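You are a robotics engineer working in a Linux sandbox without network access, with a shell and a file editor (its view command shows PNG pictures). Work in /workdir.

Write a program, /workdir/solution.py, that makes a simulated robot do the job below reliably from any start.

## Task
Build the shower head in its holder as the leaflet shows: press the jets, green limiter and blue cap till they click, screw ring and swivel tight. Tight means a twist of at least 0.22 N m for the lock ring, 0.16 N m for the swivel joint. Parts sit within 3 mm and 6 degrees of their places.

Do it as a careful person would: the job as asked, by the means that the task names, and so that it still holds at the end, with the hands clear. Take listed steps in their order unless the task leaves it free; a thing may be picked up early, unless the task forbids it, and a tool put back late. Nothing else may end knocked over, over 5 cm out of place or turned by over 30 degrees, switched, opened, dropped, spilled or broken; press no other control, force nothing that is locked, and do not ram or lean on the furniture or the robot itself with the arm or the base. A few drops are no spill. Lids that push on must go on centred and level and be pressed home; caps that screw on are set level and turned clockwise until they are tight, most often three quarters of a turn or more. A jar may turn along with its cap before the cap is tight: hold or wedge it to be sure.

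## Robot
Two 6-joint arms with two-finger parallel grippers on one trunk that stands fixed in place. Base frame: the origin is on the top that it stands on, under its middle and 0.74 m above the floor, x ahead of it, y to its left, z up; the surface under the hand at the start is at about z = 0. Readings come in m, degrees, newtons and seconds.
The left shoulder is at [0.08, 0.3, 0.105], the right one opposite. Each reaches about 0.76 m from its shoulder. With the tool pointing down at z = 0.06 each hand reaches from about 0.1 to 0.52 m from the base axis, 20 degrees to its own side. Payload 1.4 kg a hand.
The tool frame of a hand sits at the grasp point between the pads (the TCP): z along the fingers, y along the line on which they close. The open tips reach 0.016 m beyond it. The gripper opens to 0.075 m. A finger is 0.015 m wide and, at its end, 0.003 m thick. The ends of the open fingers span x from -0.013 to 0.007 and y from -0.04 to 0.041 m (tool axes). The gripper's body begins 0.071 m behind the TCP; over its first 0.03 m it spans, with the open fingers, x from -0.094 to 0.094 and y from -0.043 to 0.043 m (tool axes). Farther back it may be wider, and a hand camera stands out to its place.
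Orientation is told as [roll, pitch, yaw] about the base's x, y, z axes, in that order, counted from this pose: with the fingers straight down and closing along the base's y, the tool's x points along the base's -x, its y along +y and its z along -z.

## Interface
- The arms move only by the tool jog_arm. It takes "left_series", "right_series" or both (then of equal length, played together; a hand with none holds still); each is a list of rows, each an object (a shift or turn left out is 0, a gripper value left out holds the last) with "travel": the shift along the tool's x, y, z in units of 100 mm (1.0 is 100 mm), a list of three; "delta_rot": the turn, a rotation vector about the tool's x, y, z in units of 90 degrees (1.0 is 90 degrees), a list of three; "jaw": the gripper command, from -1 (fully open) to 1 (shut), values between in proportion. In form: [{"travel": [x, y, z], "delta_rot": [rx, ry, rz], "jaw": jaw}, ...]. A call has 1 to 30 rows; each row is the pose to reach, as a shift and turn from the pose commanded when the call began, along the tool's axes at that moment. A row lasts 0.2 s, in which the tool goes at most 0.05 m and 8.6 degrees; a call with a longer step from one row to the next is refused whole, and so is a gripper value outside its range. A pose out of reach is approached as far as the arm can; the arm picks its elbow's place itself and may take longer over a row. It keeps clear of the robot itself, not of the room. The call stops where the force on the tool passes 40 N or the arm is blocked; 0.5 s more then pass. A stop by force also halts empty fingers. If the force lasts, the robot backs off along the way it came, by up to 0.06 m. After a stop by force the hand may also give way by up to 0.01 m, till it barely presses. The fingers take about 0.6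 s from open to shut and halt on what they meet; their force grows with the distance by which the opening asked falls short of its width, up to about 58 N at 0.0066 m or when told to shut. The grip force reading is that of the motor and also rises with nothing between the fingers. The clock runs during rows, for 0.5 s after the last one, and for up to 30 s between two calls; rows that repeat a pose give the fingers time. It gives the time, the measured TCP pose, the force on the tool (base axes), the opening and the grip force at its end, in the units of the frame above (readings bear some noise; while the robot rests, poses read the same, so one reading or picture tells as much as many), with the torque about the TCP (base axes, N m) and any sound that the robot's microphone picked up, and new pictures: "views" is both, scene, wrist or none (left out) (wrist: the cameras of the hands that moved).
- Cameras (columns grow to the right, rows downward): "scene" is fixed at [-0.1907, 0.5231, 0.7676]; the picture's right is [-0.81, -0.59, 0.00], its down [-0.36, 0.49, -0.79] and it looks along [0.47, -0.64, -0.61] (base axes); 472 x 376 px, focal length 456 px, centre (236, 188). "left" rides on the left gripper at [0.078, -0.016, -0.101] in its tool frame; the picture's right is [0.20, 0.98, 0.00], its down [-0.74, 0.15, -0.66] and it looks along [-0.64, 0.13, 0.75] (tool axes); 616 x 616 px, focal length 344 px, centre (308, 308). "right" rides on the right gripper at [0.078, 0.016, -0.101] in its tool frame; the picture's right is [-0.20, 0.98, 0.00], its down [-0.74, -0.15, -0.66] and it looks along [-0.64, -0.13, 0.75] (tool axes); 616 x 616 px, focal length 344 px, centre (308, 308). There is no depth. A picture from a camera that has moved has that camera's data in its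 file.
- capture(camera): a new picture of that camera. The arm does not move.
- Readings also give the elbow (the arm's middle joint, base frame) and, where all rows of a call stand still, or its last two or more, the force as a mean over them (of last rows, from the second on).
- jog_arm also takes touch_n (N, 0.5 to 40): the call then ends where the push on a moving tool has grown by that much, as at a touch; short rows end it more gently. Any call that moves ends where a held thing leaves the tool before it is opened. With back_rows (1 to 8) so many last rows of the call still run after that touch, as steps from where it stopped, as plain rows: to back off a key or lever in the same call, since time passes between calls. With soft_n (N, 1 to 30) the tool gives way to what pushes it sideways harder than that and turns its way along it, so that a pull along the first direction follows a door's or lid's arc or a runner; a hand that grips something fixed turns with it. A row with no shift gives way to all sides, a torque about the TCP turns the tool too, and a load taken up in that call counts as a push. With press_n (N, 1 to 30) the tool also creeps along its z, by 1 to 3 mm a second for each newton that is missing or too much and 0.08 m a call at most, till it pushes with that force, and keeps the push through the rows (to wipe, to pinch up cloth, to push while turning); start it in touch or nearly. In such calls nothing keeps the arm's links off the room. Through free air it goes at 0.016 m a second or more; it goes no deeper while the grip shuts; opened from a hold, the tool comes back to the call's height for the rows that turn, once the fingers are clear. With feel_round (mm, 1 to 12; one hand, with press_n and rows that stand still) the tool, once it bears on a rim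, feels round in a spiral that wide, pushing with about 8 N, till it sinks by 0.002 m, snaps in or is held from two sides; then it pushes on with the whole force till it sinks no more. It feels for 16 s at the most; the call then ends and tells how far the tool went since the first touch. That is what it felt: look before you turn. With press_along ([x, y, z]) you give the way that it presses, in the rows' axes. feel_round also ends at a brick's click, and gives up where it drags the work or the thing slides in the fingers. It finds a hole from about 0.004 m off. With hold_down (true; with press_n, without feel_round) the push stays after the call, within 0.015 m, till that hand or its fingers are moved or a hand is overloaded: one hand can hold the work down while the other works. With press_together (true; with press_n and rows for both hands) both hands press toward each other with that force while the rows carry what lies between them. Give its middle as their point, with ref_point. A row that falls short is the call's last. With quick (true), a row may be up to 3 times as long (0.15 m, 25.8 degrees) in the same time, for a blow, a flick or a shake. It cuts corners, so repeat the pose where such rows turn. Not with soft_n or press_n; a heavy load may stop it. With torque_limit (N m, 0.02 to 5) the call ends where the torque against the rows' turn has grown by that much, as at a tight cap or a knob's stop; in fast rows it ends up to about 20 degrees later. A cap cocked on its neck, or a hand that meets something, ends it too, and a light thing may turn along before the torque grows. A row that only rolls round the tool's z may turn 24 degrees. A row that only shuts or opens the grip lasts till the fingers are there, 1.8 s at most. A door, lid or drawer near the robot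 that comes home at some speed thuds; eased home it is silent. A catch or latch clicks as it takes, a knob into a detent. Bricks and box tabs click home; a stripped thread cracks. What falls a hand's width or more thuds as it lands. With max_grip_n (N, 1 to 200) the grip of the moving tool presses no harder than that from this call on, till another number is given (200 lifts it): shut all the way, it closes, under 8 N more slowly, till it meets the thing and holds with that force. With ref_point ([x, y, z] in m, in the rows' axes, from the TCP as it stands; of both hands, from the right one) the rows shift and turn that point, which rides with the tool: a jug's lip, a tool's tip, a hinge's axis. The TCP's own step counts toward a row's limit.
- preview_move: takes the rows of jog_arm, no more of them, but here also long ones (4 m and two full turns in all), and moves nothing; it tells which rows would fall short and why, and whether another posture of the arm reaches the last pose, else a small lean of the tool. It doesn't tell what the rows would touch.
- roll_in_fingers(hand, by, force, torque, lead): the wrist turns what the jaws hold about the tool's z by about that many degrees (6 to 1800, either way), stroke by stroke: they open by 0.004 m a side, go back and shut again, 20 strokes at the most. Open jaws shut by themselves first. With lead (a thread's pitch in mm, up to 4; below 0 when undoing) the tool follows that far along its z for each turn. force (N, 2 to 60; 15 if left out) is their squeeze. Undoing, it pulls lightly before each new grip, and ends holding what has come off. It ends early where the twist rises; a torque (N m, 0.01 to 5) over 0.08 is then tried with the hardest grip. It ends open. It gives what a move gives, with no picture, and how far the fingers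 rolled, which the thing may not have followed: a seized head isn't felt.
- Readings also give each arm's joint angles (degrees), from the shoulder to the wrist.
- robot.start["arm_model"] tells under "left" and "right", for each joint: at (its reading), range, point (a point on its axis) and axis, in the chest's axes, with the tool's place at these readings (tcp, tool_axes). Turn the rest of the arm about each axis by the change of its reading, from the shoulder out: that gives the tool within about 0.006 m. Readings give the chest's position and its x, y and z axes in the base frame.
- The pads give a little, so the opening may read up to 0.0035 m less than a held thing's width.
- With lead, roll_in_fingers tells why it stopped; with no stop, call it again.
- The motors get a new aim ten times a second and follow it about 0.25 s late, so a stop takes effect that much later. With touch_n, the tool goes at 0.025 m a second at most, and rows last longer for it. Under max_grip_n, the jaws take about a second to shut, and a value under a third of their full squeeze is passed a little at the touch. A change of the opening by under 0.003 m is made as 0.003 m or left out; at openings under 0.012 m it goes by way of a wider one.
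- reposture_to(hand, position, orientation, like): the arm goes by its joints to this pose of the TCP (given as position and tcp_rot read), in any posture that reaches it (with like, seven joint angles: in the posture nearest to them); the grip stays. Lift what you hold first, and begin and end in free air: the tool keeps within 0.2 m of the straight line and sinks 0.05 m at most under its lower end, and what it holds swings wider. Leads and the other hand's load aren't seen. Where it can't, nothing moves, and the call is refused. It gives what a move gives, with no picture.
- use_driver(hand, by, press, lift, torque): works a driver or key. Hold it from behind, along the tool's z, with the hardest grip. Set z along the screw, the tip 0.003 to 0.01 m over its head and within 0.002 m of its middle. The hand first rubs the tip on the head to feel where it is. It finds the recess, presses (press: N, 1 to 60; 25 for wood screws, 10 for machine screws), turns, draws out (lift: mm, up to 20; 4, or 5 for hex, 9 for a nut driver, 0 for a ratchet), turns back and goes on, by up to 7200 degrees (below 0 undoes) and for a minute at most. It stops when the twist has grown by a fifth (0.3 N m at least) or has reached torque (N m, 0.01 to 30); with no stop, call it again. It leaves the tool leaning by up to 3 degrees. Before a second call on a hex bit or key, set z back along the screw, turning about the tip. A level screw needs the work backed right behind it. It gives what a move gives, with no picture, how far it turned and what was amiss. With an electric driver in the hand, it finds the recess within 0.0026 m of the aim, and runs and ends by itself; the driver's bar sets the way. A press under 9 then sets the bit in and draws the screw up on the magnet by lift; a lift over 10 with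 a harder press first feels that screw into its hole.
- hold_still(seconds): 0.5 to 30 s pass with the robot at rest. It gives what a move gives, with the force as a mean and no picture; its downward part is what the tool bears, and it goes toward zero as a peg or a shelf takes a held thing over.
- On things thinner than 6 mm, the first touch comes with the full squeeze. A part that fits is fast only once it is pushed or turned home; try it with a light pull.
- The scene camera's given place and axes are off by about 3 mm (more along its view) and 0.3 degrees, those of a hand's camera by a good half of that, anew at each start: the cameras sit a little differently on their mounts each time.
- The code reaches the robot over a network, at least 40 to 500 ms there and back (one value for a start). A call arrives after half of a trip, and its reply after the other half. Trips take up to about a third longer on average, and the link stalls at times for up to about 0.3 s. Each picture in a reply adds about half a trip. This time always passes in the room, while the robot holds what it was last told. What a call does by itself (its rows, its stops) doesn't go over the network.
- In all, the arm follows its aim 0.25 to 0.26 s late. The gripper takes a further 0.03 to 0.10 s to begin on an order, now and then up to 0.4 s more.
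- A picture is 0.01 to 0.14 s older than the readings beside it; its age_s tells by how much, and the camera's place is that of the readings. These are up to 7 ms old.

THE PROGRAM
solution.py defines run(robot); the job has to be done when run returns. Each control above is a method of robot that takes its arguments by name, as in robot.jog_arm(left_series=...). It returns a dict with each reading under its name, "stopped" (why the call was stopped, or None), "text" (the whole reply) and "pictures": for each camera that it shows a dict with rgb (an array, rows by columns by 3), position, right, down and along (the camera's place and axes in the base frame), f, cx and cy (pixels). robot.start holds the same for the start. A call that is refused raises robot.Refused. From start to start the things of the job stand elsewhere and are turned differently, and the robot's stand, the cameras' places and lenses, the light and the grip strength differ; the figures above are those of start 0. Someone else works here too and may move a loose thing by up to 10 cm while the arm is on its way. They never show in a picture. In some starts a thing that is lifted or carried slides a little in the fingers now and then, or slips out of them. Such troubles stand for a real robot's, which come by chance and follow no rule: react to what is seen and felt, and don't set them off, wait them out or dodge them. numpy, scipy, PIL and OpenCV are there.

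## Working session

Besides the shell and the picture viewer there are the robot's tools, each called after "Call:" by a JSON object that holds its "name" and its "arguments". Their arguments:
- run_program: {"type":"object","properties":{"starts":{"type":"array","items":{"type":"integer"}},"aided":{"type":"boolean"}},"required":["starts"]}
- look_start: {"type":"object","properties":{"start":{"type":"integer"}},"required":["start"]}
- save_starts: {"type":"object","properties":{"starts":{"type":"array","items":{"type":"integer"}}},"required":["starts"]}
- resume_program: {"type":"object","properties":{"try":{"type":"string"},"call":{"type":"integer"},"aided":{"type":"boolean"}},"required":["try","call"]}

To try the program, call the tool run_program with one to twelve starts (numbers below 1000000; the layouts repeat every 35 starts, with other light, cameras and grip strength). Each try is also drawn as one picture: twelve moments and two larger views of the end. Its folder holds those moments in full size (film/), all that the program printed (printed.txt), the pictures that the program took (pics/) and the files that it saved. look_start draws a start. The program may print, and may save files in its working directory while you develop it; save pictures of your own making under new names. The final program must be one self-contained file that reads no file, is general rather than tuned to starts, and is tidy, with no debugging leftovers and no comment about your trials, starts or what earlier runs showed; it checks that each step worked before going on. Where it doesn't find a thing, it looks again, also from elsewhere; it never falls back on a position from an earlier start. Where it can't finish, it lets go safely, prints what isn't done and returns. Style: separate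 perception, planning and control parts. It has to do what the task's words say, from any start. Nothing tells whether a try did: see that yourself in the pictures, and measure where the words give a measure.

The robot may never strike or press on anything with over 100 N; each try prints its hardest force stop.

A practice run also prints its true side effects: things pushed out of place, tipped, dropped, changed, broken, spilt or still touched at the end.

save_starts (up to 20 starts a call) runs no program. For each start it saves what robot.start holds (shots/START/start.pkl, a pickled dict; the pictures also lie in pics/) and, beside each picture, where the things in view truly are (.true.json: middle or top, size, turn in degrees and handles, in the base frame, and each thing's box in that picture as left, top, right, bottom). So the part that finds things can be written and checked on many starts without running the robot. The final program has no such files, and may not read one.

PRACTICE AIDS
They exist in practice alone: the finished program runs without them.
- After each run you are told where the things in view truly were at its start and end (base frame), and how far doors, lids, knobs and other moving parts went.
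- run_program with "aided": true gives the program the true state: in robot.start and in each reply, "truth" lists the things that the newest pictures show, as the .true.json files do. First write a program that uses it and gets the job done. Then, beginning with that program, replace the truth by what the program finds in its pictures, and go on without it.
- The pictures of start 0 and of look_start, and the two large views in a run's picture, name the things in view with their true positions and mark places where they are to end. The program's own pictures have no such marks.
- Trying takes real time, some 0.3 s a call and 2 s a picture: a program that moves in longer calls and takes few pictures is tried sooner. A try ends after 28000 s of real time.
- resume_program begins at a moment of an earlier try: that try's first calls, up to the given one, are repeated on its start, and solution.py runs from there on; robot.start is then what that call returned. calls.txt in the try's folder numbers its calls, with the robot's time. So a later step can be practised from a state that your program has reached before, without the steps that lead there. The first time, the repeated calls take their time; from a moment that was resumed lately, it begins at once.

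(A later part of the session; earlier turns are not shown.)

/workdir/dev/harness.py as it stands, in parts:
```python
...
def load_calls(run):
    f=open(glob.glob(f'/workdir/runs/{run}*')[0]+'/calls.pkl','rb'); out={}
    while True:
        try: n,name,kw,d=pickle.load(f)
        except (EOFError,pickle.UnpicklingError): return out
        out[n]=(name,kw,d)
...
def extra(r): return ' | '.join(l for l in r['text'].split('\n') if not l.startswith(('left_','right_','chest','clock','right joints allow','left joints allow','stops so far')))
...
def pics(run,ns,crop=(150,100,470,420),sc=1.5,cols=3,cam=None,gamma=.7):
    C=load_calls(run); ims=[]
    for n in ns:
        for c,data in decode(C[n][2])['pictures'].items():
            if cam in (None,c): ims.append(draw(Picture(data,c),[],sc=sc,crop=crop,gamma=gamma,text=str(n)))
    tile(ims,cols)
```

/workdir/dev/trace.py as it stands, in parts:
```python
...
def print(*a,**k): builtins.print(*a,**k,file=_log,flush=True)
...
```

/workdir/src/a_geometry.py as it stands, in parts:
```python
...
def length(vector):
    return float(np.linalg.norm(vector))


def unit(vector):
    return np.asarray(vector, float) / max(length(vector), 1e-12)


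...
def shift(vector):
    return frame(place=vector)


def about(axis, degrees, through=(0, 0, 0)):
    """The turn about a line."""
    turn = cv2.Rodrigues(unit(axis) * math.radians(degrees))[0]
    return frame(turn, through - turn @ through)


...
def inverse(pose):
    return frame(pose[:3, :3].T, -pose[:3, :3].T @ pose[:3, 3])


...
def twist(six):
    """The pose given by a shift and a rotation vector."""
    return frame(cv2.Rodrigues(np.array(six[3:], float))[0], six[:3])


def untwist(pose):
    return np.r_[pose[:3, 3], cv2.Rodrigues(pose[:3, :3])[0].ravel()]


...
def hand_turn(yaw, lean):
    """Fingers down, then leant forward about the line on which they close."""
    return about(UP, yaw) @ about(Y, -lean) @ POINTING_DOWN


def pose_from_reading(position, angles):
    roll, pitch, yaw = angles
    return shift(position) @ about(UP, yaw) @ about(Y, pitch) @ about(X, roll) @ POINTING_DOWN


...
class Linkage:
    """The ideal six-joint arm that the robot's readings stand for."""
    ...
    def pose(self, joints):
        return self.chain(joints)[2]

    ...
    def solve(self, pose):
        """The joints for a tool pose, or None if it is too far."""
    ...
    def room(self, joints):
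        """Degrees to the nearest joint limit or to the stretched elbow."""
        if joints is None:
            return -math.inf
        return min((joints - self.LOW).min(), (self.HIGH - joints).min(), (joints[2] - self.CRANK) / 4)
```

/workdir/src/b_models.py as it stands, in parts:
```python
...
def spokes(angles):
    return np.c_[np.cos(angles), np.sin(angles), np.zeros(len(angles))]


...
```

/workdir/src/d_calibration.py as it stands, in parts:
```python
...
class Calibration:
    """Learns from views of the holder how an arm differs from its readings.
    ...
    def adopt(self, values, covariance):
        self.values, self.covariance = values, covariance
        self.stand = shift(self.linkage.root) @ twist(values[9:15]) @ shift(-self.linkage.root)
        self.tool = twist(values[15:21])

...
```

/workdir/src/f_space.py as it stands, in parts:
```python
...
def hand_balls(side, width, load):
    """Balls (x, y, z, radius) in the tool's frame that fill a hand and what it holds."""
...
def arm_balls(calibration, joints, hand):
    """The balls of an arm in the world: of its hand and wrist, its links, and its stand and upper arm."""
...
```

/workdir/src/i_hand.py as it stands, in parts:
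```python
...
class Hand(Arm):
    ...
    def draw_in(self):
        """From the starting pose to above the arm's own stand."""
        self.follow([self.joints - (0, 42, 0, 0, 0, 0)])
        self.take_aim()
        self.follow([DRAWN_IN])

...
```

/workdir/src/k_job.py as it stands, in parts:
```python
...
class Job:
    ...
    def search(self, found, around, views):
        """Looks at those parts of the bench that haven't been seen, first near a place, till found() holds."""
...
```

```bash
cd /workdir; sed -n '28,400p' runs/029_start3/log.txt | grep -v "  load" | cut -c1-200
```

```text
      #76 !! heard: snap
#76 push True F [0.4, 0.9, 17.7] (-1.7 -3.4 -3.6)
#79 height_seen jet 0.1 q0.82/53 T(-34 -38 23)/0
#79 plan jet (-3 368 9) tilt0 0 by right tilt 45 ease 27.0 direct
Trying again: the jet wasn't gripped as planned.
#95 search True she(50 -222 24)79 swi(19 -361 15)16 lim(-120 -27 8)24 fil(118 -23 10)21 loc(-205 -240 5)2 cap(-45 226 8)80 jet(-7 368 10)15 spr(51 254 6)59
#95 plan jet (-7 368 10) tilt0 0 by right tilt 45 ease 27.2 direct
#103 close_on (13.6 0.0 23.5) ax(-40.2 -0.0) q0.92/86 w 0.0204
#105 line_up yaw 57 stroke 0 ease 21.9 holder q0.75/206 guide q0.86/173 mark (0.4 -0.2 0.2) plate (0.0 -0.0) 0.0
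#119 enter (1.0 -0.8 -0.5) (0.8 0.8 -0.7) (0.4 1.6 -1.3) (1.0 -0.6 -0.6) (0.3 1.2 -0.9) (-1.1 -0.0 -0.6) (-0.7 0.2 -0.6) (-1.2 -0.3 -0.8) (0.2 -1.3 -0.5) (2.6 1.2 -0.3) (0.7 0.5 -0.6) (2.3 2.4 -0.4) (
      #123 !! heard: snap
#123 push True F [0.5, -0.8, 17.0] (-1.8 -0.1 -3.4)
#126 height_seen jet 0.1 q0.86/46 T(36 -38 23)/0
#126 plan spreader (51 254 6) tilt0 0 by right tilt 30 ease 25.1 direct
#137 close_on (5.8 0.0 22.3) ax(-28.6 -0.0) q0.68/185 w 0.0305
#139 line_up yaw -3 stroke 0 ease 26.7 holder q0.00/0 guide q0.00/0 mark (0.0 -0.1 0.0) plate (0.0 -0.1) 0.1
#141 enter (0.5 -0.0 -6.1)
#146 height_seen spreader 0.3 q0.77/149 T(2 -4 41)/0
#146 plan shell (50 -222 24) tilt0 0 by right tilt 10 ease 27.6 direct
#152 close_on (7.1 0.0 53.8) ax(-10.1 -0.0) q0.66/261 w 0.0353
#154 line_up yaw 57 stroke 0 ease 27.2 holder q0.00/0 guide q0.00/0 mark (0.1 -0.2 0.0) plate (0.1 -0.2) 0.1
#156 enter (0.2 -0.6 -8.7)
#161 height_seen shell -0.6 q0.73/140 T(1 -5 44)/0
#161 plan lock ring (-205 -240 5) tilt0 0 by right tilt -10 ease 20.8 direct
#167 close_on (-1.9 0.0 21.4) ax(10.0 -0.0) q0.82/123 w 0.0348
#170 line_up yaw 117 stroke 30 ease 26.2 holder q0.00/0 guide q0.00/0 mark (0.4 -0.3 0.0) plate (0.4 -0.3) 0.1
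#172 enter (0.2 -0.5 -6.5)
#175   turn 30 False (-0.2 0.1 4.1) w 0.0348 T (0.03)
#182   turn 30 False (-1.1 0.7 3.4) w 0.0324 T (0.07)
#189   turn 30 False (-0.4 0.0 3.4) w 0.0346 T (0.07)
#196   turn 30 False (-0.4 -0.1 4.0) w 0.0343 T (0.06)
#205   turn 30 False (-0.2 -0.7 2.4) w 0.0326 T (-0.01)
#214   turn 30 False (-0.8 -0.2 1.9) w 0.0346 T (0.07)
#223   turn 30 False (-0.6 0.4 3.5) w 0.0343 T (0.04)
#232   turn 30 False (0.5 -1.0 2.2) w 0.0326 T (0.02)
#239   turn 30 False (-0.6 0.3 3.1) w 0.0348 T (0.08)
#248   turn 30 False (-0.6 0.2 3.8) w 0.0343 T (0.04)
#257   turn 30 False (-0.4 -0.3 1.1) w 0.0326 T (0.06)
#265   turn 30 False (-0.4 -0.1 2.1) w 0.0346 T (0.05)
#272   turn 30 False (-0.6 -0.0 1.7) w 0.0343 T (0.05)
#279   turn 30 False (-0.2 0.1 1.8) w 0.0324 T (0.06)
#286   turn 30 False (-0.8 0.6 1.5) w 0.0346 T (0.03)
#293   turn 30 False (-0.9 0.4 1.5) w 0.0346 T (0.07)
#300   turn 29 False (-0.7 0.3 0.8) w 0.0326 T (0.07)
#307   turn 30 False (-0.7 -0.0 1.2) w 0.0348 T (0.04)
#316   turn 30 False (-0.6 -0.5 1.0) w 0.0343 T (0.07)
#325   turn 30 False (-0.8 -0.6 1.5) w 0.0326 T (0.01)
#334   turn 29 False (-0.4 -0.2 -0.4) w 0.0348 T (0.06)
#341   turn 30 False (-0.6 -0.7 1.0) w 0.0343 T (0.06)
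#349   turn 30 False (-0.8 -0.3 -0.4) w 0.0326 T (0.04)
#356   turn 30 False (-0.9 -0.2 0.3) w 0.0348 T (0.05)
#363   turn 30 False (-0.6 -0.9 -0.1) w 0.0343 T (0.04)
#370   turn 30 False (-0.4 -0.4 -0.4) w 0.0326 T (0.04)
#377   turn 31 False (-0.4 -1.6 -0.5) w 0.0348 T (0.06)
#384   turn 30 False (-0.4 -0.1 -1.5) w 0.0346 T (0.03)
#392   turn 30 False (-0.1 -0.3 -1.0) w 0.0326 T (0.06)
#401   turn 30 False (-0.4 -0.0 -0.6) w 0.0346 T (0.03)
#408   turn 30 False (-0.3 0.1 -0.8) w 0.0343 T (0.02)
#417   turn 30 False (0.2 -0.9 -0.9) w 0.0326 T (0.06)
#424   turn 30 False (-0.3 0.1 -1.2) w 0.0346 T (0.08)
#432   turn 30 False (0.0 -0.6 -1.3) w 0.0346 T (0.05)
#440   turn 30 False (-0.8 -0.1 -1.5) w 0.0326 T (0.04)
#449   turn 30 False (-0.1 0.2 -1.7) w 0.0346 T (0.07)
      #455 !! stopped in row 3 (right hand): the torque grew by the amount asked; the commanded pose is now the measured one
#463   turn 24 False (-1.1 1.5 -1.0) w 0.0324 T (-0.03 0.02 0.10 0.12 0.18 0.14 0.11 -0.07 0.07)
      #470 !! stopped in row 3 (right hand): the torque grew by the amount asked; the commanded pose is now the measured one
#486   turn 33 False (-1.0 2.0 -0.7) w 0.0324 T (-0.16 0.14 0.25 0.35 0.45 0.45 0.42 0.40 0.41 0.37 0.28 0.23 0.20 0.11 -0.03 -0.07 0.17)
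      #492 !! stopped in row 2 (right hand): the torque grew by the amount asked; the commanded pose is now the measured one
#495   turn 1 True (-0.6 0.6 -0.9) w 0.0338 T (-0.04 0.18 0.45 0.62)
#498 height_seen lock ring -0.6 q0.76/92 T(1 -4 74)/0
#498 plan limiter (-120 -27 8) tilt0 0 by right tilt 10 ease 23.7 direct
#506 close_on (2.8 -0.0 25.2) ax(-9.9 0.0) q0.85/70 w 0.0158
#508 line_up yaw -3 stroke 0 ease 25.4 holder q0.50/46 guide q0.66/46 mark (1.3 -1.6 -0.1) plate (1.2 -1.3) 0.1
#514 enter (-1.2 -0.6 -0.5) (0.4 1.4 -2.0) (0.3 -0.6 -0.6) (1.2 -0.4 -0.8) (0.2 1.4 -6.0)
      #518 !! heard: snap
#518 push True F [-0.5, -0.2, 16.3] (-0.4 1.5 -2.8)
#521 height_seen limiter 0.2 q0.93/57 T(1 -4 96)/0
#521 plan swivel (18 -360 16) tilt0 92 by right tilt 52 ease 20.4 relay to 0
#530 close_on (38.5 -0.0 39.3) ax(-45.3 0.0) q0.61/218 w 0.0293
#536 put_down (-50 -370 0) now swi(-44 -376 29)37/1 T(-42 -379 27)/0
#536 plan swivel (-44 -376 29) tilt0 1 by right tilt 20 ease 27.7 direct
#544 close_on (15.9 0.0 53.4) ax(-19.2 -0.0) q0.46/194 w 0.0293
#546 line_up yaw 47 stroke 100 ease 33.2 holder q0.00/5 guide q0.00/0 mark (1.2 -1.3 0.0) plate (1.2 -1.3) 0.1
#548 enter (-1.5 -0.4 -10.2)
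#551   turn 99 False (-1.6 1.0 5.2) w 0.0293 T (0.05)
#557   turn 99 False (-1.4 0.2 4.5) w 0.029 T (0.06)
#563   turn 99 False (-1.3 0.8 4.1) w 0.0288 T (0.10)
#569   turn 99 False (-0.6 0.1 3.1) w 0.0288 T (0.06)
#578   turn 99 False (-1.4 1.1 2.6) w 0.0288 T (0.07)
#584   turn 100 False (-0.8 0.5 2.0) w 0.0293 T (0.08)
#593   turn 99 False (-0.3 0.5 1.1) w 0.0293 T (0.06)
#602   turn 99 False (-0.3 0.9 -0.2) w 0.0288 T (0.10)
#611   turn 99 False (-0.4 1.0 -1.4) w 0.0288 T (0.04)
#620   turn 99 False (0.4 0.6 -2.6) w 0.0288 T (0.04)
      #629 !! stopped in row 17 (right hand): the torque grew by the amount asked; the commanded pose is now the measured one
#638   turn 95 True (-2.4 2.0 -1.3) w 0.0293 T (-0.10 0.17 0.24 0.24 0.27 0.28 0.26 0.29 0.31 0.53)
#641 height_seen swivel 0.3 q0.67/187 T(1 -4 111)/0
#641 plan filter (118 -23 10) tilt0 0 by right tilt 20 ease 22.6 direct
Trying again: the filter isn't where it was seen.
#648 search True cap(-45 226 8)80 fil(118 -25 11)16
#648 plan filter (118 -25 11) tilt0 0 by right tilt 20 ease 22.5 direct
Trying again: the filter isn't where it was seen.
#657 search True cap(-45 226 8)80 fil(117 -24 11)15
#657 plan filter (117 -24 11) tilt0 0 by right tilt 20 ease 22.5 direct
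Trying again: the filter isn't where it was seen.
#668 search True cap(-45 226 8)80 fil(118 -25 10)19
#668 plan filter (118 -25 10) tilt0 0 by right tilt 20 ease 22.6 direct
Trying again: the filter isn't where it was seen.
#677 search True cap(-45 226 8)80 fil(117 -24 11)12
#677 plan filter (117 -24 11) tilt0 0 by right tilt 20 ease 22.4 direct
#689 close_on (6.9 -0.0 30.0) ax(-19.5 0.0) q0.93/8 w 0.0142
#691 line_up yaw -3 stroke 0 ease 25.3 holder q0.00/0 guide q0.77/178 mark (0.0 -0.4 0.2) plate (1.2 -1.3) 0.1
#693 enter (0.4 -0.2 -6.6)
#694 lower (0.3 0.3 -1.5)
#697 height_seen filter -1.0 q0.92/48 T(-0 -5 137)/0
#697 plan cap (-45 226 8) tilt0 0 by right tilt 20 ease 26.4 direct
#705 close_on (4.8 0.0 22.8) ax(-19.8 -0.0) q0.88/79 w 0.0346
#707 line_up yaw -3 stroke 0 ease 23.8 holder q0.00/0 guide q0.81/145 mark (1.0 -1.5 0.1) plate (1.2 -1.3) 0.1
#709 enter (-0.2 1.8 -4.1)
      #712 !! heard: snap
#712 push True F [0.2, 1.1, 14.2] (-1.2 1.3 -2.6)
#715 height_seen cap -0.5 q0.98/85 T(1 -4 142)/0
The shower head is built.
cpu 45
```

```bash
cd /workdir; export OMP_NUM_THREADS=1; cat > tmp/t.py <<'EOF'
exec(open('/workdir/dev/harness.py').read())
C=load_calls('029_start2')
for n in list(range(74,79))+list(range(84,93)):
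    name,kw,d=C[n]; print(n,name,len(kw.get('right_series',[])),d.get('right_position'),d.get('right_tcp_rot'),d.get('right_joint angles'),d.get('right_contact_force'),extra(d)[:150])
C=load_calls('029_start3')
for n in list(range(80,92)):
    name,kw,d=C[n]; print(n,name,len(kw.get('right_series',[])),d.get('right_position'),d.get('right_tcp_rot'),d.get('right_width'),d.get('right_contact_force'),list(d['pictures']),[ (t['centre'],t.get('tilt')) for t in d.get('truth',[]) if t['name']=='jet insert' and t['centre'][1]>.2])
print([n for n in range(642,690) if C[n][2]['pictures']])
EOF
python3 tmp/t.py
```

```text
74 jog_arm 2 [0.2724, -0.2415, 0.043] [2.9, -28.1, 34.4] [9.0, -23.8, 0.0, 143.5, 35.7, 75.6, -23.1] [-0.5, -1.9, 4.4] 
75 jog_arm 2 [0.2714, -0.2418, 0.042] [2.6, -27.7, 34.9] [9.2, -23.7, 0.0, 143.5, 35.9, 76.0, -23.2] [-0.3, -1.3, 7.5] 
76 jog_arm 2 [0.2714, -0.2418, 0.0421] [2.6, -27.7, 34.9] [9.2, -23.7, 0.0, 143.5, 35.9, 76.0, -23.2] [-0.7, -0.8, 7.9] right hand out of reach, approached as far as the arm can: row 1 (row 1: the arm would meet the robot's body; short by 0.011 m and 2.0 degrees)
77 reposture_to 0 [0.2724, -0.2424, 0.043] [2.5, -28.0, 34.7] [9.1, -23.8, 0.0, 143.4, 35.8, 76.0, -23.2] [-2.7, -0.1, 1.3] 
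78 jog_arm 2 [0.2724, -0.2421, 0.0432] [2.5, -28.0, 34.8] [9.1, -23.8, 0.0, 143.4, 35.8, 76.0, -23.2] [-0.1, 0.0, 0.0] 
84 jog_arm 6 [0.2715, -0.2409, 0.0534] [3.0, -28.3, 34.8] [9.0, -24.7, 0.0, 141.5, 38.6, 75.4, -23.4] [-1.6, -1.3, 3.8] 
85 jog_arm 2 [0.2712, -0.2429, 0.0528] [2.8, -28.0, 34.8] [8.8, -24.7, 0.0, 141.6, 38.7, 75.6, -23.5] [-0.6, 0.6, 7.8] right hand out of reach, approached as far as the arm can: row 1 (row 1: the arm would meet the robot's body; short by 0.012 m and 3.0 degrees)
86 reposture_to 0 [0.2721, -0.2423, 0.0539] [2.9, -28.3, 34.6] [8.7, -24.8, 0.0, 141.5, 38.6, 75.4, -23.5] [-0.8, 0.2, 2.5] 
87 jog_arm 2 [0.272, -0.2419, 0.0539] [2.9, -28.3, 34.7] [8.8, -24.8, 0.0, 141.5, 38.6, 75.4, -23.4] [-0.2, -0.2, 2.0] 
88 jog_arm 4 [0.2714, -0.2425, 0.0823] [3.0, -28.1, 34.6] [8.7, -26.0, 0.0, 135.5, 46.0, 75.4, -23.5] [0.5, 0.4, -1.4] 
89 jog_arm 2 [0.2711, -0.2424, 0.0837] [2.8, -28.3, 34.7] [8.7, -26.4, 0.0, 135.5, 46.2, 75.4, -23.5] [-0.4, 0.0, -0.2] 
90 capture 0 None None None None taken
91 jog_arm 30 [0.1799, -0.2744, 0.3717] [11.2, -60.0, -3.3] [-4.7, -43.8, 0.0, 80.3, 83.6, 77.6, -0.7] [0.0, -0.3, -1.7] right hand out of reach, approached as far as the arm can: row 14 (row 14: joint 4 at its end (1 is at the shoulder); short by 0.027 m and 4.0 degrees
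92 reposture_to 0 [0.1798, -0.2756, 0.3712] [11.2, -60.0, -3.8] [-4.9, -43.8, 0.0, 80.3, 83.6, 77.9, -0.5] [0.2, 0.8, 1.1] 
80 jog_arm 21 [0.3501, 0.2576, 0.0906] [7.0, -47.3, 55.0] 0.0444 [-0.5, -0.9, 0.7] ['right'] [([0.355, 0.258, 0.01], 0)]
81 jog_arm 6 [0.3469, 0.2551, 0.0486] [6.8, -46.4, 54.8] 0.0444 [2.2, 3.7, 0.7] ['right'] [([0.355, 0.258, 0.01], 0)]
82 jog_arm 7 [0.3471, 0.2571, 0.0429] [7.1, -47.1, 54.5] 0.0444 [1.2, 1.8, 0.2] [] [([0.355, 0.258, 0.01], 0)]
83 jog_arm 7 [0.3468, 0.256, 0.0367] [6.8, -47.0, 55.0] 0.0444 [0.0, -0.7, -0.1] [] [([0.355, 0.258, 0.01], 0)]
84 jog_arm 7 [0.3461, 0.2553, 0.0354] [6.9, -46.7, 54.6] 0.0444 [1.9, 0.2, 1.3] [] [([0.355, 0.258, 0.01], 0)]
85 jog_arm 7 [0.3469, 0.2573, 0.0425] [7.0, -47.1, 54.6] 0.0444 [0.6, 1.3, 1.0] [] [([0.355, 0.258, 0.01], 0)]
86 capture 0 None None None None ['right'] [([0.355, 0.258, 0.01], 0)]
87 jog_arm 7 [0.3474, 0.2572, 0.0429] [7.2, -47.0, 54.7] 0.0444 [1.2, 0.6, 0.2] [] [([0.355, 0.258, 0.01], 0)]
88 jog_arm 7 [0.3468, 0.2551, 0.0362] [6.8, -46.6, 54.9] 0.0444 [0.8, 1.1, 1.6] [] [([0.355, 0.258, 0.01], 0)]
89 jog_arm 7 [0.3473, 0.2581, 0.0427] [6.8, -46.9, 54.7] 0.0444 [0.2, -0.5, 0.4] [] [([0.355, 0.258, 0.01], 0)]
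90 jog_arm 7 [0.3454, 0.2565, 0.0346] [6.9, -46.5, 54.7] 0.0444 [-1.2, -1.5, 1.1] [] [([0.355, 0.258, 0.01], 0)]
91 capture 0 None None None None ['right'] [([0.355, 0.258, 0.01], 0)]
[642, 643, 646, 648, 649, 650, 655, 657, 658, 659, 662, 664, 665, 666, 667, 668, 669, 670, 675, 677, 678, 679, 684, 688]
```

```bash
cd /workdir; export OMP_NUM_THREADS=1; cat >> dev/harness.py <<'EOF'
def aims_of(C,side='right'):
    """joint aims of each row of each call, by chaining the rows"""
    L=Linkage(side); d=C[0][2]; cmd=pose_from_reading(d[side+'_position'],d[side+'_tcp_rot']); out={}
    for n in sorted(C):
        name,kw,d=C[n]
        if name=='reposture_to' and kw['hand']==side: cmd=pose_from_reading(kw['position'],kw['orientation'])
        if name=='jog_arm' and side+'_series' in kw:
            P=[cmd@twist(np.r_[np.array(r['travel'])/10,np.array(r['delta_rot'])*math.pi/2]) for r in kw[side+'_series']]
            out[n]=[L.solve(p) for p in P]; cmd=P[-1]
            if 'now the measured one' in d['text']: cmd=pose_from_reading(d[side+'_position'],d[side+'_tcp_rot'])
    return out
def reading(d,side='right'): return Linkage(side).solve(pose_from_reading(d[side+'_position'],d[side+'_tcp_rot']))
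EOF
cat > tmp/t.py <<'EOF'
exec(open('/workdir/dev/harness.py').read())
C=load_calls('029_start3'); A=aims_of(C)
for n in list(range(81,91)):
    if n in A: print(n,'first',A[n][0],'last',A[n][-1],'lag',A[n][-1]-reading(C[n][2]),C[n][2]['right_position'][2])
pics('029_start3',[642,643,646,650,655,688],crop=(100,100,520,520),sc=1,cols=3,cam='right')
EOF
python3 tmp/t.py
```

```text
81 first [62.17 51.48 49.75 30.65 88.39  4.28] last [62.16 51.34 56.32 24.57 88.63  5.14] lag [ 0.26 -0.84 -0.23  0.06  0.28  0.25] 0.0486
82 first [61.07 51.37 56.62 23.99 87.39  4.05] last [62.21 52.96 58.81 21.62 88.63  5.17] lag [ 0.25  0.73  0.63 -0.48  0.24  0.1 ] 0.0429
83 first [61.08 51.25 57.33 23.41 87.4   4.06] last [62.22 52.85 59.49 21.05 88.63  5.18] lag [0.29 0.59 0.04 0.12 0.34 0.45] 0.0367
84 first [61.11 51.23 57.07 23.68 87.42  4.08] last [62.25 52.83 59.25 21.32 88.65  5.2 ] lag [ 0.26  0.55 -0.3   0.23  0.15  0.13] 0.0354
85 first [61.13 51.44 56.21 24.34 87.43  4.09] last [62.26 53.02 58.41 21.96 88.66  5.21] lag [ 0.26  0.74  0.24 -0.11  0.22  0.17] 0.0425
87 first [61.09 51.4  56.53 24.07 87.4   4.06] last [62.22 52.98 58.72 21.69 88.64  5.18] lag [ 0.36  0.58  0.91 -0.7   0.58  0.29] 0.0429
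88 first [61.12 51.24 57.28 23.46 87.42  4.09] last [62.26 52.85 59.45 21.1  88.66  5.2 ] lag [ 0.36  0.44  0.37 -0.46  0.36  0.4 ] 0.0362
89 first [61.19 51.47 56.48 24.05 87.47  4.14] last [62.33 53.06 58.67 21.68 88.71  5.25] lag [ 0.29  0.3   1.55 -1.19  0.13  0.24] 0.0427
90 first [61.2  51.17 57.5  23.32 87.48  4.14] last [62.34 52.78 59.65 20.97 88.72  5.26] lag [ 0.24  0.06  0.84 -0.62  0.23  0.17] 0.0346
```

View /workdir/tmp/a.png

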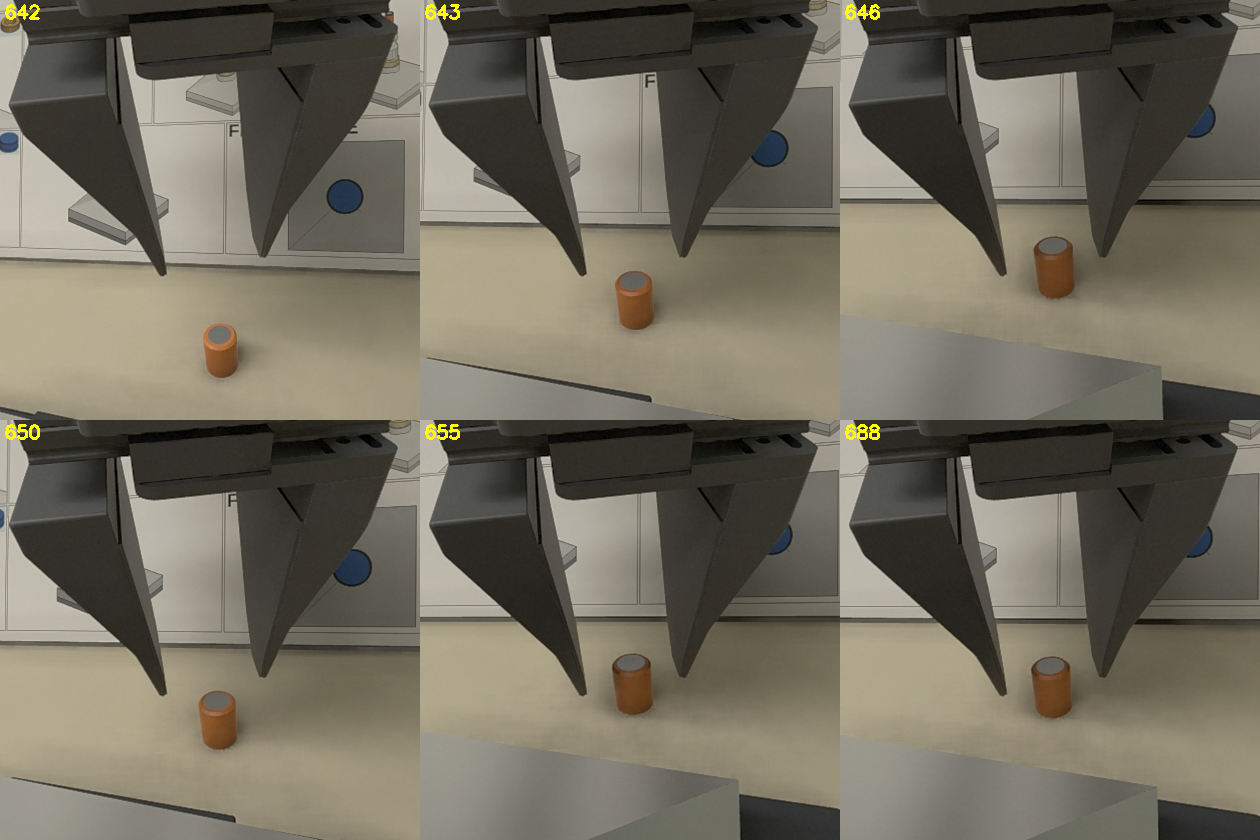

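```bash
cd /workdir; export OMP_NUM_THREADS=1; cat > tmp/t.py <<'EOF'
exec(open('/workdir/dev/harness.py').read())
C=load_calls('029_start3'); A=aims_of(C)
for n in list(range(81,91)):
    if n in A: print(n,'aim',A[n][-1],'read',np.delete(C[n][2]['right_joint angles'],2),'solved',reading(C[n][2]),C[n][2]['clock'])
print(np.array(A[89])); print(np.array(A[90]))
L=Linkage('right'); R=[]
for run in ['029_start0','029_start1','029_start2','029_start3','027']:
    C=load_calls(run); A=aims_of(C)
    for n,a in A.items():
        if any(x is None for x in a) or len(a)!=7 or np.abs(a[0]-a[1]).max()>1e-6: continue
        d=C[n][2]; q=np.delete(d['right_joint angles'],2); way=np.sign(a[2]-a[1])
        R.append(np.r_[length(np.array(d['right_position'][:2])-L.root[:2]),(a[-1]-q)*way,d['right_contact_force'][2]])
R=np.array(R)
for lo,hi in((0,.25),(.25,.35),(.35,.45),(.45,.55),(.55,.6),(.6,.8)):
    s=R[(R[:,0]>lo)&(R[:,0]<=hi)]
    if len(s): print(lo,hi,len(s),np.median(s[:,1:],0),s[:,1:].std(0))
EOF
python3 tmp/t.py
```

```text
81 aim [62.16 51.34 56.32 24.57 88.63  5.14] read [61.9 52.2 56.6 24.4 88.3  4.9] solved [61.89 52.18 56.54 24.51 88.36  4.89] 145.1
82 aim [62.21 52.96 58.81 21.62 88.63  5.17] read [61.9 52.3 58.1 22.1 88.3  5. ] solved [61.96 52.23 58.18 22.1  88.38  5.07] 147.1
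83 aim [62.22 52.85 59.49 21.05 88.63  5.18] read [61.9 52.3 59.3 21.  88.3  4.7] solved [61.93 52.26 59.46 20.93 88.29  4.72] 149.1
84 aim [62.25 52.83 59.25 21.32 88.65  5.2 ] read [62.  52.3 59.5 21.1 88.6  5.1] solved [61.99 52.28 59.55 21.09 88.5   5.06] 151.1
85 aim [62.26 53.02 58.41 21.96 88.66  5.21] read [62.  52.4 58.  22.2 88.4  5.1] solved [62.   52.28 58.17 22.07 88.44  5.03] 153.0
87 aim [62.22 52.98 58.72 21.69 88.64  5.18] read [61.9 52.4 57.8 22.3 88.1  4.9] solved [61.87 52.4  57.81 22.39 88.06  4.88] 155.2
88 aim [62.26 52.85 59.45 21.1  88.66  5.2 ] read [61.9 52.5 59.  21.6 88.4  4.8] solved [61.89 52.41 59.08 21.56 88.3   4.8 ] 157.1
89 aim [62.33 53.06 58.67 21.68 88.71  5.25] read [62.  52.7 57.3 22.7 88.6  5. ] solved [62.04 52.76 57.12 22.86 88.58  5.01] 159.1
90 aim [62.34 52.78 59.65 20.97 88.72  5.26] read [62.1 52.8 58.8 21.6 88.5  5.1] solved [62.09 52.73 58.81 21.59 88.48  5.08] 161.1
[[61.19 51.47 56.48 24.05 87.47  4.14]
 [61.19 51.47 56.48 24.05 87.47  4.14]
 [62.32 52.86 57.67 22.88 88.7   5.25]
 [62.32 52.86 57.67 22.88 88.7   5.25]
 [62.32 52.92 58.01 22.47 88.71  5.25]
 [62.32 52.99 58.34 22.07 88.71  5.25]
 [62.33 53.06 58.67 21.68 88.71  5.25]]
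[[61.2  51.17 57.5  23.32 87.48  4.14]
 [61.2  51.17 57.5  23.32 87.48  4.14]
 [62.33 52.56 58.69 22.15 88.71  5.25]
 [62.33 52.56 58.69 22.15 88.71  5.25]
 [62.33 52.63 59.01 21.75 88.71  5.25]
 [62.33 52.71 59.34 21.36 88.71  5.26]
 [62.34 52.78 59.65 20.97 88.72  5.26]]
0 0.25 30 [0.19 0.43 0.5  0.46 0.44 0.3  0.8 ] [0.2  0.35 0.32 0.3  0.36 0.42 0.51]
0.25 0.35 29 [ 0.41 -0.    1.14  0.62  0.3   0.25  1.1 ] [0.33 0.45 0.7  0.4  0.32 0.32 0.63]
0.35 0.45 69 [0.2  0.53 0.55 0.46 0.38 0.46 0.9 ] [0.19 0.4  0.59 0.39 0.23 0.19 0.62]
0.45 0.55 30 [0.3  0.72 0.33 0.37 0.37 0.35 0.9 ] [0.11 0.2  0.36 0.27 0.15 0.12 0.58]
0.55 0.6 17 [0.33 0.81 0.72 0.52 0.39 0.32 0.7 ] [0.11 0.32 0.54 0.38 0.14 0.13 0.47]
0.6 0.8 12 [0.31 0.54 0.58 0.49 0.3  0.27 0.7 ] [0.04 0.18 0.43 0.34 0.14 0.13 0.67]
```

```bash
cd /workdir; export OMP_NUM_THREADS=1; cat > tmp/t.py <<'EOF'
exec(open('/workdir/dev/harness.py').read())
L=Linkage('right')
C=load_calls('029_start3'); A=aims_of(C)
for n in list(range(81,91))+list(range(106,120)):
    if n in A:
        d=C[n][2]; P=L.pose(A[n][-1]); R=pose_from_reading(d['right_position'],d['right_tcp_rot']); out=unit((P[:3,3]-L.root)*(1,1,0))
        e=(R-P)[:3,3]*1e3
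        print(n,'aim',P[:3,3]*1e3,'err out/side/z',np.array([e@out,e@np.cross(UP,out),e[2]]),'rot',np.degrees(untwist(inverse(P)@R)[3:]),'lag',A[n][-1]-reading(d),d['right_contact_force'],'dt',round(d['clock']-C[n-1][2].get('clock',0),1))
print(C[89][2]['text'])
EOF
python3 tmp/t.py
```

```text
81 aim [345.53 257.4   58.9 ] err out/side/z [ -1.42  -2.26 -10.3 ] rot [ 0.01  1.   -0.04] lag [ 0.26 -0.84 -0.23  0.06  0.28  0.25] [2.2, 3.7, 0.7] dt 2.1
82 aim [344.39 256.56  32.  ] err out/side/z [ 1.71 -2.16 10.9 ] rot [-0.14 -0.88  0.05] lag [ 0.25  0.73  0.63 -0.48  0.24  0.1 ] [1.2, 1.8, 0.2] dt 2.0
83 aim [344.01 256.01  29.9 ] err out/side/z [ 1.26 -2.49  6.8 ] rot [-0.2  -0.74 -0.28] lag [0.29 0.59 0.04 0.12 0.34 0.45] [0.0, -0.7, -0.1] dt 2.0
84 aim [343.82 256.23  31.13] err out/side/z [ 0.21 -2.46  4.27] rot [-0.01 -0.48  0.03] lag [ 0.26  0.55 -0.3   0.23  0.15  0.13] [1.9, 0.2, 1.3] dt 2.0
85 aim [344.12 257.12  33.23] err out/side/z [ 1.42 -2.4   9.27] rot [-0.11 -0.87 -0.02] lag [ 0.26  0.74  0.24 -0.11  0.22  0.17] [0.6, 1.3, 1.0] dt 1.9
87 aim [344.32 256.71  32.22] err out/side/z [ 1.83 -2.52 10.68] rot [-0.38 -0.76 -0.07] lag [ 0.36  0.58  0.91 -0.7   0.58  0.29] [1.2, 0.6, 0.2] dt 155.2
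88 aim [343.71 256.18  30.12] err out/side/z [ 0.44 -3.24  6.08] rot [-0.13 -0.35 -0.16] lag [ 0.36  0.44  0.37 -0.46  0.36  0.4 ] [0.8, 1.1, 1.6] dt 1.9
89 aim [343.55 257.32  31.86] err out/side/z [ 2.4  -2.98 10.84] rot [ 0.02 -0.67 -0.06] lag [ 0.29  0.3   1.55 -1.19  0.13  0.24] [0.2, -0.5, 0.4] dt 2.0
90 aim [342.9  256.28  29.76] err out/side/z [ 1.33 -2.12  4.84] rot [-0.08 -0.27 -0.01] lag [ 0.24  0.06  0.84 -0.62  0.23  0.17] [-1.2, -1.5, 1.1] dt 2.0
106 aim [ 390.   -146.75   58.06] err out/side/z [ 1.57 -3.98  3.14] rot [ 0.81  0.25 -0.33] lag [ 0.4   0.39  0.33 -0.1  -0.39  0.15] [-1.8, 0.6, -0.5] dt 1.2
107 aim [ 389.63 -149.08   41.65] err out/side/z [ 2.45 -2.02 10.95] rot [ 0.54 -0.21 -0.44] lag [ 0.25  0.83  1.5  -1.76  0.09  0.19] [1.1, -2.6, 6.4] dt 2.3
108 aim [ 389.13 -148.69   41.66] err out/side/z [ 3.01 -1.29 10.74] rot [ 0.89 -0.62 -0.31] lag [ 0.24  1.09  0.92 -0.75  0.36 -0.45] [0.1, -0.9, 4.8] dt 2.4
109 aim [ 388.76 -149.11   41.66] err out/side/z [ 3.32 -0.3  10.14] rot [ 0.69 -0.9  -0.86] lag [ 0.19  0.97  0.82 -0.62  0.69  0.13] [-1.5, -2.3, 4.0] dt 2.4
110 aim [ 389.69 -149.93   41.64] err out/side/z [ 2.67 -1.4  10.86] rot [ 0.6  -0.61 -0.65] lag [ 0.29  0.93  1.18 -1.31  0.46  0.26] [-0.7, -1.5, 4.4] dt 2.4
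111 aim [ 389.14 -148.65   41.66] err out/side/z [ 2.75 -0.88 10.54] rot [ 0.54 -0.71 -0.45] lag [ 0.25  0.86  1.16 -1.21  0.56  0.03] [0.8, -0.7, 5.0] dt 2.3
112 aim [ 388.17 -148.78   41.67] err out/side/z [ 2.04 -1.63 10.83] rot [ 0.59 -0.52 -0.31] lag [ 0.33  0.97  1.18 -1.43  0.37  0.01] [0.0, -0.7, 5.8] dt 2.4
113 aim [ 387.89 -149.25   41.67] err out/side/z [ 2.76 -1.44 10.83] rot [ 0.71 -0.81 -0.39] lag [ 0.37  0.97  1.04 -1.05  0.63 -0.07] [-0.4, -1.0, 4.0] dt 2.4
114 aim [ 388.27 -150.29   41.66] err out/side/z [ 2.28 -0.61 10.64] rot [ 0.6  -0.81 -0.39] lag [ 0.27  1.02  0.94 -1.04  0.65 -0.1 ] [-2.9, -0.6, 4.3] dt 2.6
115 aim [ 389.7  -150.61   41.63] err out/side/z [ 2.06 -1.03 10.97] rot [ 0.59 -0.51 -0.38] lag [ 0.22  1.04  1.11 -1.33  0.36 -0.06] [-0.5, -0.6, 4.7] dt 2.3
116 aim [ 391.53 -149.5    41.62] err out/side/z [ 3.03 -0.28 11.18] rot [ 0.7  -0.71 -0.38] lag [ 0.13  1.04  1.05 -0.94  0.49 -0.37] [-0.4, -0.8, 4.6] dt 2.4
117 aim [ 390.88 -148.78   41.64] err out/side/z [ 1.42 -0.78 10.86] rot [ 0.61 -0.51 -0.38] lag [ 0.21  1.19  0.89 -1.21  0.34 -0.11] [0.0, -2.2, 5.6] dt 2.4
118 aim [ 390.27 -147.58   41.66] err out/side/z [ 3.55 -1.22 11.04] rot [ 0.48 -0.91 -0.52] lag [ 0.36  0.66  1.46 -1.42  0.79  0.26] [0.5, -1.4, 4.8] dt 2.3
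119 aim [ 388.08 -147.74   41.69] err out/side/z [ 2.48 -0.89  5.71] rot [ 0.41 -0.71 -0.59] lag [ 0.27  0.41  0.57 -0.38  0.6   0.34] [1.8, -0.6, 1.7] dt 2.4
clock: 159.1
left_position: [0.1786, 0.3704, 0.2323]
left_tcp_rot: [0.3, -28.7, 30.3]
left_contact_force: [-0.6, 0.3, -0.4]
left_torque: [0.0, -0.02, -0.03]
left_width: 0.0749
left_grasp_force: 0.2
left_joint angles: [-30.3, -37.7, 0.0, 104.9, 84.1, 90.3, 0.0]
left_elbow: [-0.0621, 0.2288, 0.3139]
right_position: [0.3473, 0.2581, 0.0427]
right_tcp_rot: [6.8, -46.9, 54.7]
right_contact_force: [0.2, -0.5, 0.4]
right_torque: [-0.02, -0.02, 0.04]
right_width: 0.0444
right_grasp_force: 0.0
right_joint angles: [62.0, 52.7, 0.0, 57.3, 22.7, 88.6, 5.0]
right_elbow: [0.168, -0.0968, 0.2649]
right joints allow a turn about the tool's z of: [110.0, -120.0]
chest position: [0.0001, -0.0001, 0.1049]
chest axes: [[1.0, 0.0, 0.0], [0.0, 1.0, 0.0], [0.0, 0.0, 1.0]]
```

```bash
cd /workdir; export OMP_NUM_THREADS=1; cat > tmp/t.py <<'EOF'
exec(open('/workdir/dev/harness.py').read())
C=load_calls('029_start2'); A=aims_of(C)
print(np.array(A[91])[[0,5,10,11,12,13,14,15,16,20,29]]); print(A[76],A[85])
print(C[0][2]['arm_model']['right'])
C=load_calls('029_start0'); A=aims_of(C); print(np.array(A[121])[9:14])
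EOF
python3 tmp/t.py
cat > solution.py <<'EOF'
exec(open('/workdir/dev/harness.py').read())
def run(robot):
    job=Job(robot); h=job.hands[0]; L=h.linkage
    for x in job.hands: x.draw_in()
    rng=np.random.default_rng(0); out=[]; back=inverse(L.pose(h.aim))
    def rows(poses):
        st=[untwist(back@p) for p in poses]
        return [{"travel":(s[:3]*10).tolist(),"delta_rot":(s[3:]*2/math.pi).tolist()} for s in st]
    t0=time.time()
    while len(out)<260:
        b=rng.uniform(-80,110); z=rng.uniform(.02,.25)**1.0; turn=hand_turn(b+rng.uniform(-110,110),rng.uniform(-30,50))
        if rng.uniform()<.5: turn=about(UP,b)@about(Y,-rng.uniform(-20,50))@about(UP,rng.uniform(-110,110))@POINTING_DOWN
        d=spokes([math.radians(b)])[0]
        poses=[shift(L.root*(1,1,0)+d*r+UP*z)@turn for r in np.arange(.34,.04,-.0105)]
        qs=[L.solve(p) for p in poses]; ok=[L.room(q)>1 for q in qs]
        if not ok[0]: continue
        n=ok.index(False) if False in ok else len(ok)
        if n<8: continue
        try: r=robot.preview_move(right_series=rows(poses[:n]))
        except robot.Refused as e: print('refused',e); continue
        out.append((qs[:n],r['text']))
        if len(out)<4: print(n,r['text'])
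    print(time.time()-t0)
    pickle.dump(out,open('prev.pkl','wb'))
EOF
```

```text
[[   8.27  -28.36  130.19   49.81   76.57  -21.28]
 [   6.68  -37.22  107.37   66.02   82.18   -8.88]
 [   5.1   -46.07   84.55   82.22   87.79    3.52]
 [-175.21  -23.64   83.56  182.47   91.08 -174.  ]
 [   7.34  -44.3    80.86   82.07   87.93    5.01]
 [   9.9   -40.76   81.73   78.68   86.95    4.02]
 [  12.45  -37.23   82.6    75.29   85.97    3.03]
 [  15.01  -33.69   83.47   71.89   84.98    2.04]
 [  17.56  -30.15   84.34   68.5    84.      1.05]
 [  24.65  -14.79   80.52   61.6    83.02    0.88]
 [  40.21   25.84   55.89   59.06   87.26    5.21]]
[array([  9.36, -22.18, 146.01,  39.91,  77.18, -22.93]), array([  9.36, -22.18, 146.01,  39.91,  77.18, -22.93])] [array([  9.03, -23.18, 144.2 ,  42.75,  76.88, -23.31]), array([  9.03, -23.18, 144.2 ,  42.75,  76.88, -23.31])]
{'at': [0.45, 26.33, 0.0, 73.69, 81.82, 89.59, 0.88], 'range': [[-148.0, 173.0], [-88.0, 118.0], [0.0, 0.0], [2.0, 175.0], [-88.0, 88.0], [2.0, 178.0], [-118.0, 118.0]], 'point': [[0.06, -0.3, -0.0409], [0.08, -0.2998, 0.0], [0.08, -0.2998, 0.0], [0.1971, -0.2989, 0.2366], [0.4488, -0.2969, 0.2531], [0.4859, -0.2967, 0.1779], [0.4453, -0.2967, 0.1439]], 'axis': [[0.0, 0.0, 1.0], [-0.0078, 1.0, 0.0], [0.0, 0.0, 0.0], [-0.0078, 1.0, 0.0], [-0.0078, 1.0, 0.0], [-0.9995, -0.0078, 0.0321], [-0.0322, 0.0069, -0.9995]], 'slides': [False, False, False, False, False, False, False], 'tcp': [0.3971, -0.2955, 0.0143], 'tool_axes': [[-0.9995, 0.0076, 0.0322], [0.0079, 0.9999, 0.0067], [-0.0322, 0.0069, -0.9995]]}
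[[131.51 -14.66  59.38  56.45 132.03 106.74]
 [132.84 -14.07  61.88  57.3  132.16 106.95]
 [134.16 -13.49  64.38  58.16 132.28 107.17]
 [135.48 -12.91  66.88  59.01 132.4  107.38]
 [136.81 -12.33  69.38  59.86 132.52 107.59]]
```

Call:
{"name": "run_program", "arguments": {"starts": [0], "aided": true}}

```text
start 0: the program ran to its end; ended at 41 s after 266 calls; force stops 0; side effects: none; picture: runs/030_start0/film.png
truly, at the start (base frame, m): water spreader middle [0.205, 0.003, 0.007], turned -6.0 degrees; back shell middle [0.333, -0.458, 0.024], turned -99.0 degrees; grit filter middle [0.276, -0.101, 0.011], turned -126.0 degrees; jet insert middle [0.138, -0.223, 0.01], turned -20.0 degrees; jet insert middle [0.398, 0.168, 0.01], turned -61.0 degrees; jet insert middle [0.158, -0.088, 0.01], turned 179.0 degrees; jet insert middle [0.18, -0.166, 0.01], turned 125.0 degrees; lock ring middle [0.462, -0.468, 0.006], turned -149.0 degrees; flow limiter middle [0.236, -0.438, 0.008], turned 113.0 degrees; dust cap middle [0.377, -0.01, 0.009], turned 96.0 degrees; shower face plate middle [0.31, -0.258, 0.053], turned -90.0 degrees; leaflet middle [0.578, -0.191, 0.133], turned -94.0 degrees
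truly, at the end (base frame, m): back shell middle [0.333, -0.458, 0.024], turned -99.0 degrees; grit filter middle [0.276, -0.101, 0.011], turned -126.0 degrees; jet insert middle [0.138, -0.223, 0.01], turned -20.0 degrees; jet insert middle [0.398, 0.168, 0.01], turned -61.0 degrees; jet insert middle [0.158, -0.088, 0.01], turned 179.0 degrees; jet insert middle [0.18, -0.166, 0.01], turned 125.0 degrees; lock ring middle [0.462, -0.468, 0.006], turned -149.0 degrees; flow limiter middle [0.236, -0.438, 0.008], turned 113.0 degrees; swivel joint middle [0.17, -0.501, 0.016], turned -4.0 degrees; dust cap middle [0.377, -0.01, 0.009], turned 96.0 degrees; shower face plate middle [0.31, -0.258, 0.053], turned -90.0 degrees; leaflet middle [0.578, -0.191, 0.133], turned -94.0 degrees
29 right hand would fall short: row 22, 23, 24, 25, 26, 27, 28, 29 (row 22: the arm would meet the robot's body; short by 0.004 m and 0.0 degrees; no clear posture reaches the last pose from here)
22 right hand would fall short: row 1, 2, 3, 4, 5, 6, 7, 8, 9, 10, 11, 12, 13, 14, 15, 16, 17, 18, 19, 20, 21, 22 (row 1: the arm would meet the robot's body; short by 0.049 m and 18.0 degrees; another posture of the arm reaches the last pose)
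29 right hand would fall short: row 1, 2, 3, 4, 5, 6, 7, 8, 9, 10, 11, 12, 13, 14, 15, 16, 17, 18, 19, 20, 21, 22, 23, 24, 25, 26, 27, 28, 29 (row 1: the arm would meet the robot's body; short by 0.053 m and 21.0 degrees; no clear posture reaches the last pose from here)
33.323344707489014
```

```bash
cd /workdir; export OMP_NUM_THREADS=1; cat > tmp/t.py <<'EOF'
exec(open('/workdir/dev/harness.py').read())
D=pickle.load(open('/workdir/runs/030_start0/prev.pkl','rb')); L=Linkage('right'); cal=Calibration(L,np.eye(4)); cal.adopt(np.zeros(21),cal.covariance)
H=hand_balls('right',.075,None); names=['palm']*len(PALM_BALLS)+['fing']*(len(H)-len(PALM_BALLS))+['wrist']; names[len(PALM_BALLS)-1]='cam'
import collections; cnt=collections.Counter(); rows=[]
def info(q):
    o,l,i=arm_balls(cal,q,H); S=np.vstack([i,STAND_BALLS]); G=np.linalg.norm(o[:,None,:3]-S[None,:,:3],axis=2)-o[:,3:]-S[:,3]
    a,b=np.unravel_index(G.argmin(),G.shape); return G.min()*1e3,names[a],b,o[a,:3]
free=[]
for qs,t in D:
    m=re.search(r'\(row (\d+): ([^;]*);',t); cnt[(m.group(2)[:30],m.group(1)=='1') if m else t[:40]]+=1
    if m and int(m.group(1))>1 and 'body' in m.group(2):
        k=int(m.group(1))-1; rows.append((*info(qs[k]),qs[k])); free+=[info(q)[0] for q in qs[:k]]
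    elif not m: free+=[info(q)[0] for q in qs]
print(cnt); print(np.percentile(free,[0,1,5]))
rows.sort(key=lambda r:-r[0])
for r in rows[:40]+rows[-5:]: print(f'{r[0]:.0f}',r[1],r[2],np.round(r[3]*1e3),np.round(r[4]))
print(len(rows),np.percentile([r[0] for r in rows],[10,50,75,90]))
print(info(np.array([9.36,-22.18,146.01,39.91,77.18,-22.93])),info(np.array([134.16,-13.49,64.38,58.16,132.28,107.17])))
EOF
python3 tmp/t.py
```

```text
Counter({("the arm would meet the robot's", False): 157, 'every row is in reach': 79, ("the arm would meet the robot's", True): 14, ('joint 4 at its end (1 is at th', True): 10})
[-32.58 -13.02  -2.43]
21 fing 2 [  80. -208.  139.] [  64.  -18.  136.   76.   61. -117.]
18 fing 2 [  91. -212.  117.] [ 87. -25. 141.  64.  87. -77.]
16 fing 2 [ 104. -381.  118.] [-60. -21. 139.  64.  93. -51.]
15 cam 2 [ 145. -250.  100.] [ 84. -35. 154.  40.  96. -42.]
15 fing 1 [  88. -386.   69.] [-75. -45. 157.  44.  81.  45.]
15 fing 2 [  96. -222.  109.] [ 54. -18. 138.  67.  81.  52.]
14 fing 42 [  97. -194.   23.] [ 52. -26. 145.  62.  90.  87.]
8 fing 1 [ 105. -370.   79.] [-55. -42. 153.  49.  97. -46.]
7 fing 2 [ 102. -228.  120.] [ 60. -32. 142.  62.  88.  49.]
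6 cam 3 [ 128. -298.  178.] [-53. -24. 138.  69.  89.  18.]
5 fing 1 [ 129. -261.   82.] [ 61.  -9. 148.  57. 114. -54.]
4 fing 35 [  83. -411.    8.] [-75. -20. 144.  54.  91.  36.]
2 fing 2 [  72. -377.  110.] [-85. -31. 143.  66.  65. -85.]
1 fing 2 [  91. -368.   95.] [-52. -49. 152.  55. 100. -53.]
0 cam 2 [ 132. -260.   94.] [ 41. -31. 148.  35.  79. -20.]
0 fing 35 [  88. -403.   11.] [-90.  -3. 137.  61.  78.  36.]
-1 palm 2 [  53. -395.  155.] [-94. -58. 169.  28.  72.  58.]
-1 cam 2 [ 131. -261.   91.] [ 42. -43. 151.  36.  69. -26.]
-1 cam 2 [ 139. -271.  116.] [-53. -46. 154.  52.  84.  29.]
-2 fing 2 [ 109. -247.   97.] [ 53. -31. 148.  62.  83. -86.]
-4 cam 3 [  45. -228.  155.] [ 61.  -2. 141.  65.  85.  12.]
-4 fing 1 [  93. -358.   76.] [-45. -31. 149.  59.  89.  38.]
-5 fing 1 [  99. -245.   73.] [ 49. -25. 147.  61.  93. -41.]
-5 cam 2 [  74. -377.  100.] [-70. -35. 148.  37.  79. -18.]
-5 cam 2 [  75. -378.  110.] [-77. -49. 149.  35.  72. -17.]
-6 fing 2 [  96. -358.  100.] [-43. -33. 148.  62.  89.  37.]
-7 fing 2 [  81. -241.  135.] [ 55. -34. 137.  74.  87. -45.]
-7 cam 2 [  83. -226.  126.] [ 59. -38. 143.  42.  91.   2.]
-7 fing 2 [  96. -248.  130.] [ 71. -43. 136.  77.  86.  28.]
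-7 cam 2 [  44. -237.  158.] [ 22. -37. 145.  68.  89.  23.]
-7 fing 2 [ 128. -302.  121.] [-11. -38. 144.  65.  93. -40.]
-8 cam 2 [  48. -366.  154.] [-72. -24. 137.  57.  91. -21.]
-8 fing 1 [  60. -238.   65.] [ 88. -17. 135.  77.  87. -47.]
-8 fing 1 [ 106. -255.   68.] [ 44. -14. 140.  70.  94.  54.]
-8 cam 2 [ 105. -239.  103.] [ 60. -24. 145.  39.  91. -11.]
-8 fing 2 [ 108. -340.  129.] [-37. -29. 134.  78.  89. -53.]
-8 fing 2 [  93. -360.  120.] [-70. -36. 143.  67.  70. -73.]
-8 fing 2 [ 116. -272.  128.] [ 27. -33. 138.  72.  86. -59.]
-8 fing 2 [ 100. -254.  144.] [  41.  -29.  139.   80.   69. -117.]
-9 cam 2 [ 126. -307.  153.] [ -5. -14. 136.  59.  90.  -8.]
-29 fing 13 [-22.  14. 225.] [ 91.   9.  90.  77.  86. -42.]
-33 fing 12 [-12.  12. 192.] [ 92.  18.  84.  80.  90. -64.]
-35 fing 12 [-10.   3. 190.] [ 91. -15. 125.  38.  93. -26.]
-36 cam 4 [  76. -240.  168.] [-90. -66. 138.  82.  48. -19.]
-40 fing 12 [-13.   5. 205.] [ 90.  -7. 112.  50.  88.  31.]
157 [-21.04 -13.13  -8.57  -0.49]
(np.float64(-2.4959561706880407), 'cam', np.int64(2), array([ 0.14, -0.31,  0.09])) (np.float64(39.644316856178925), 'fing', np.int64(17), array([-0.08, -0.04,  0.46]))
```

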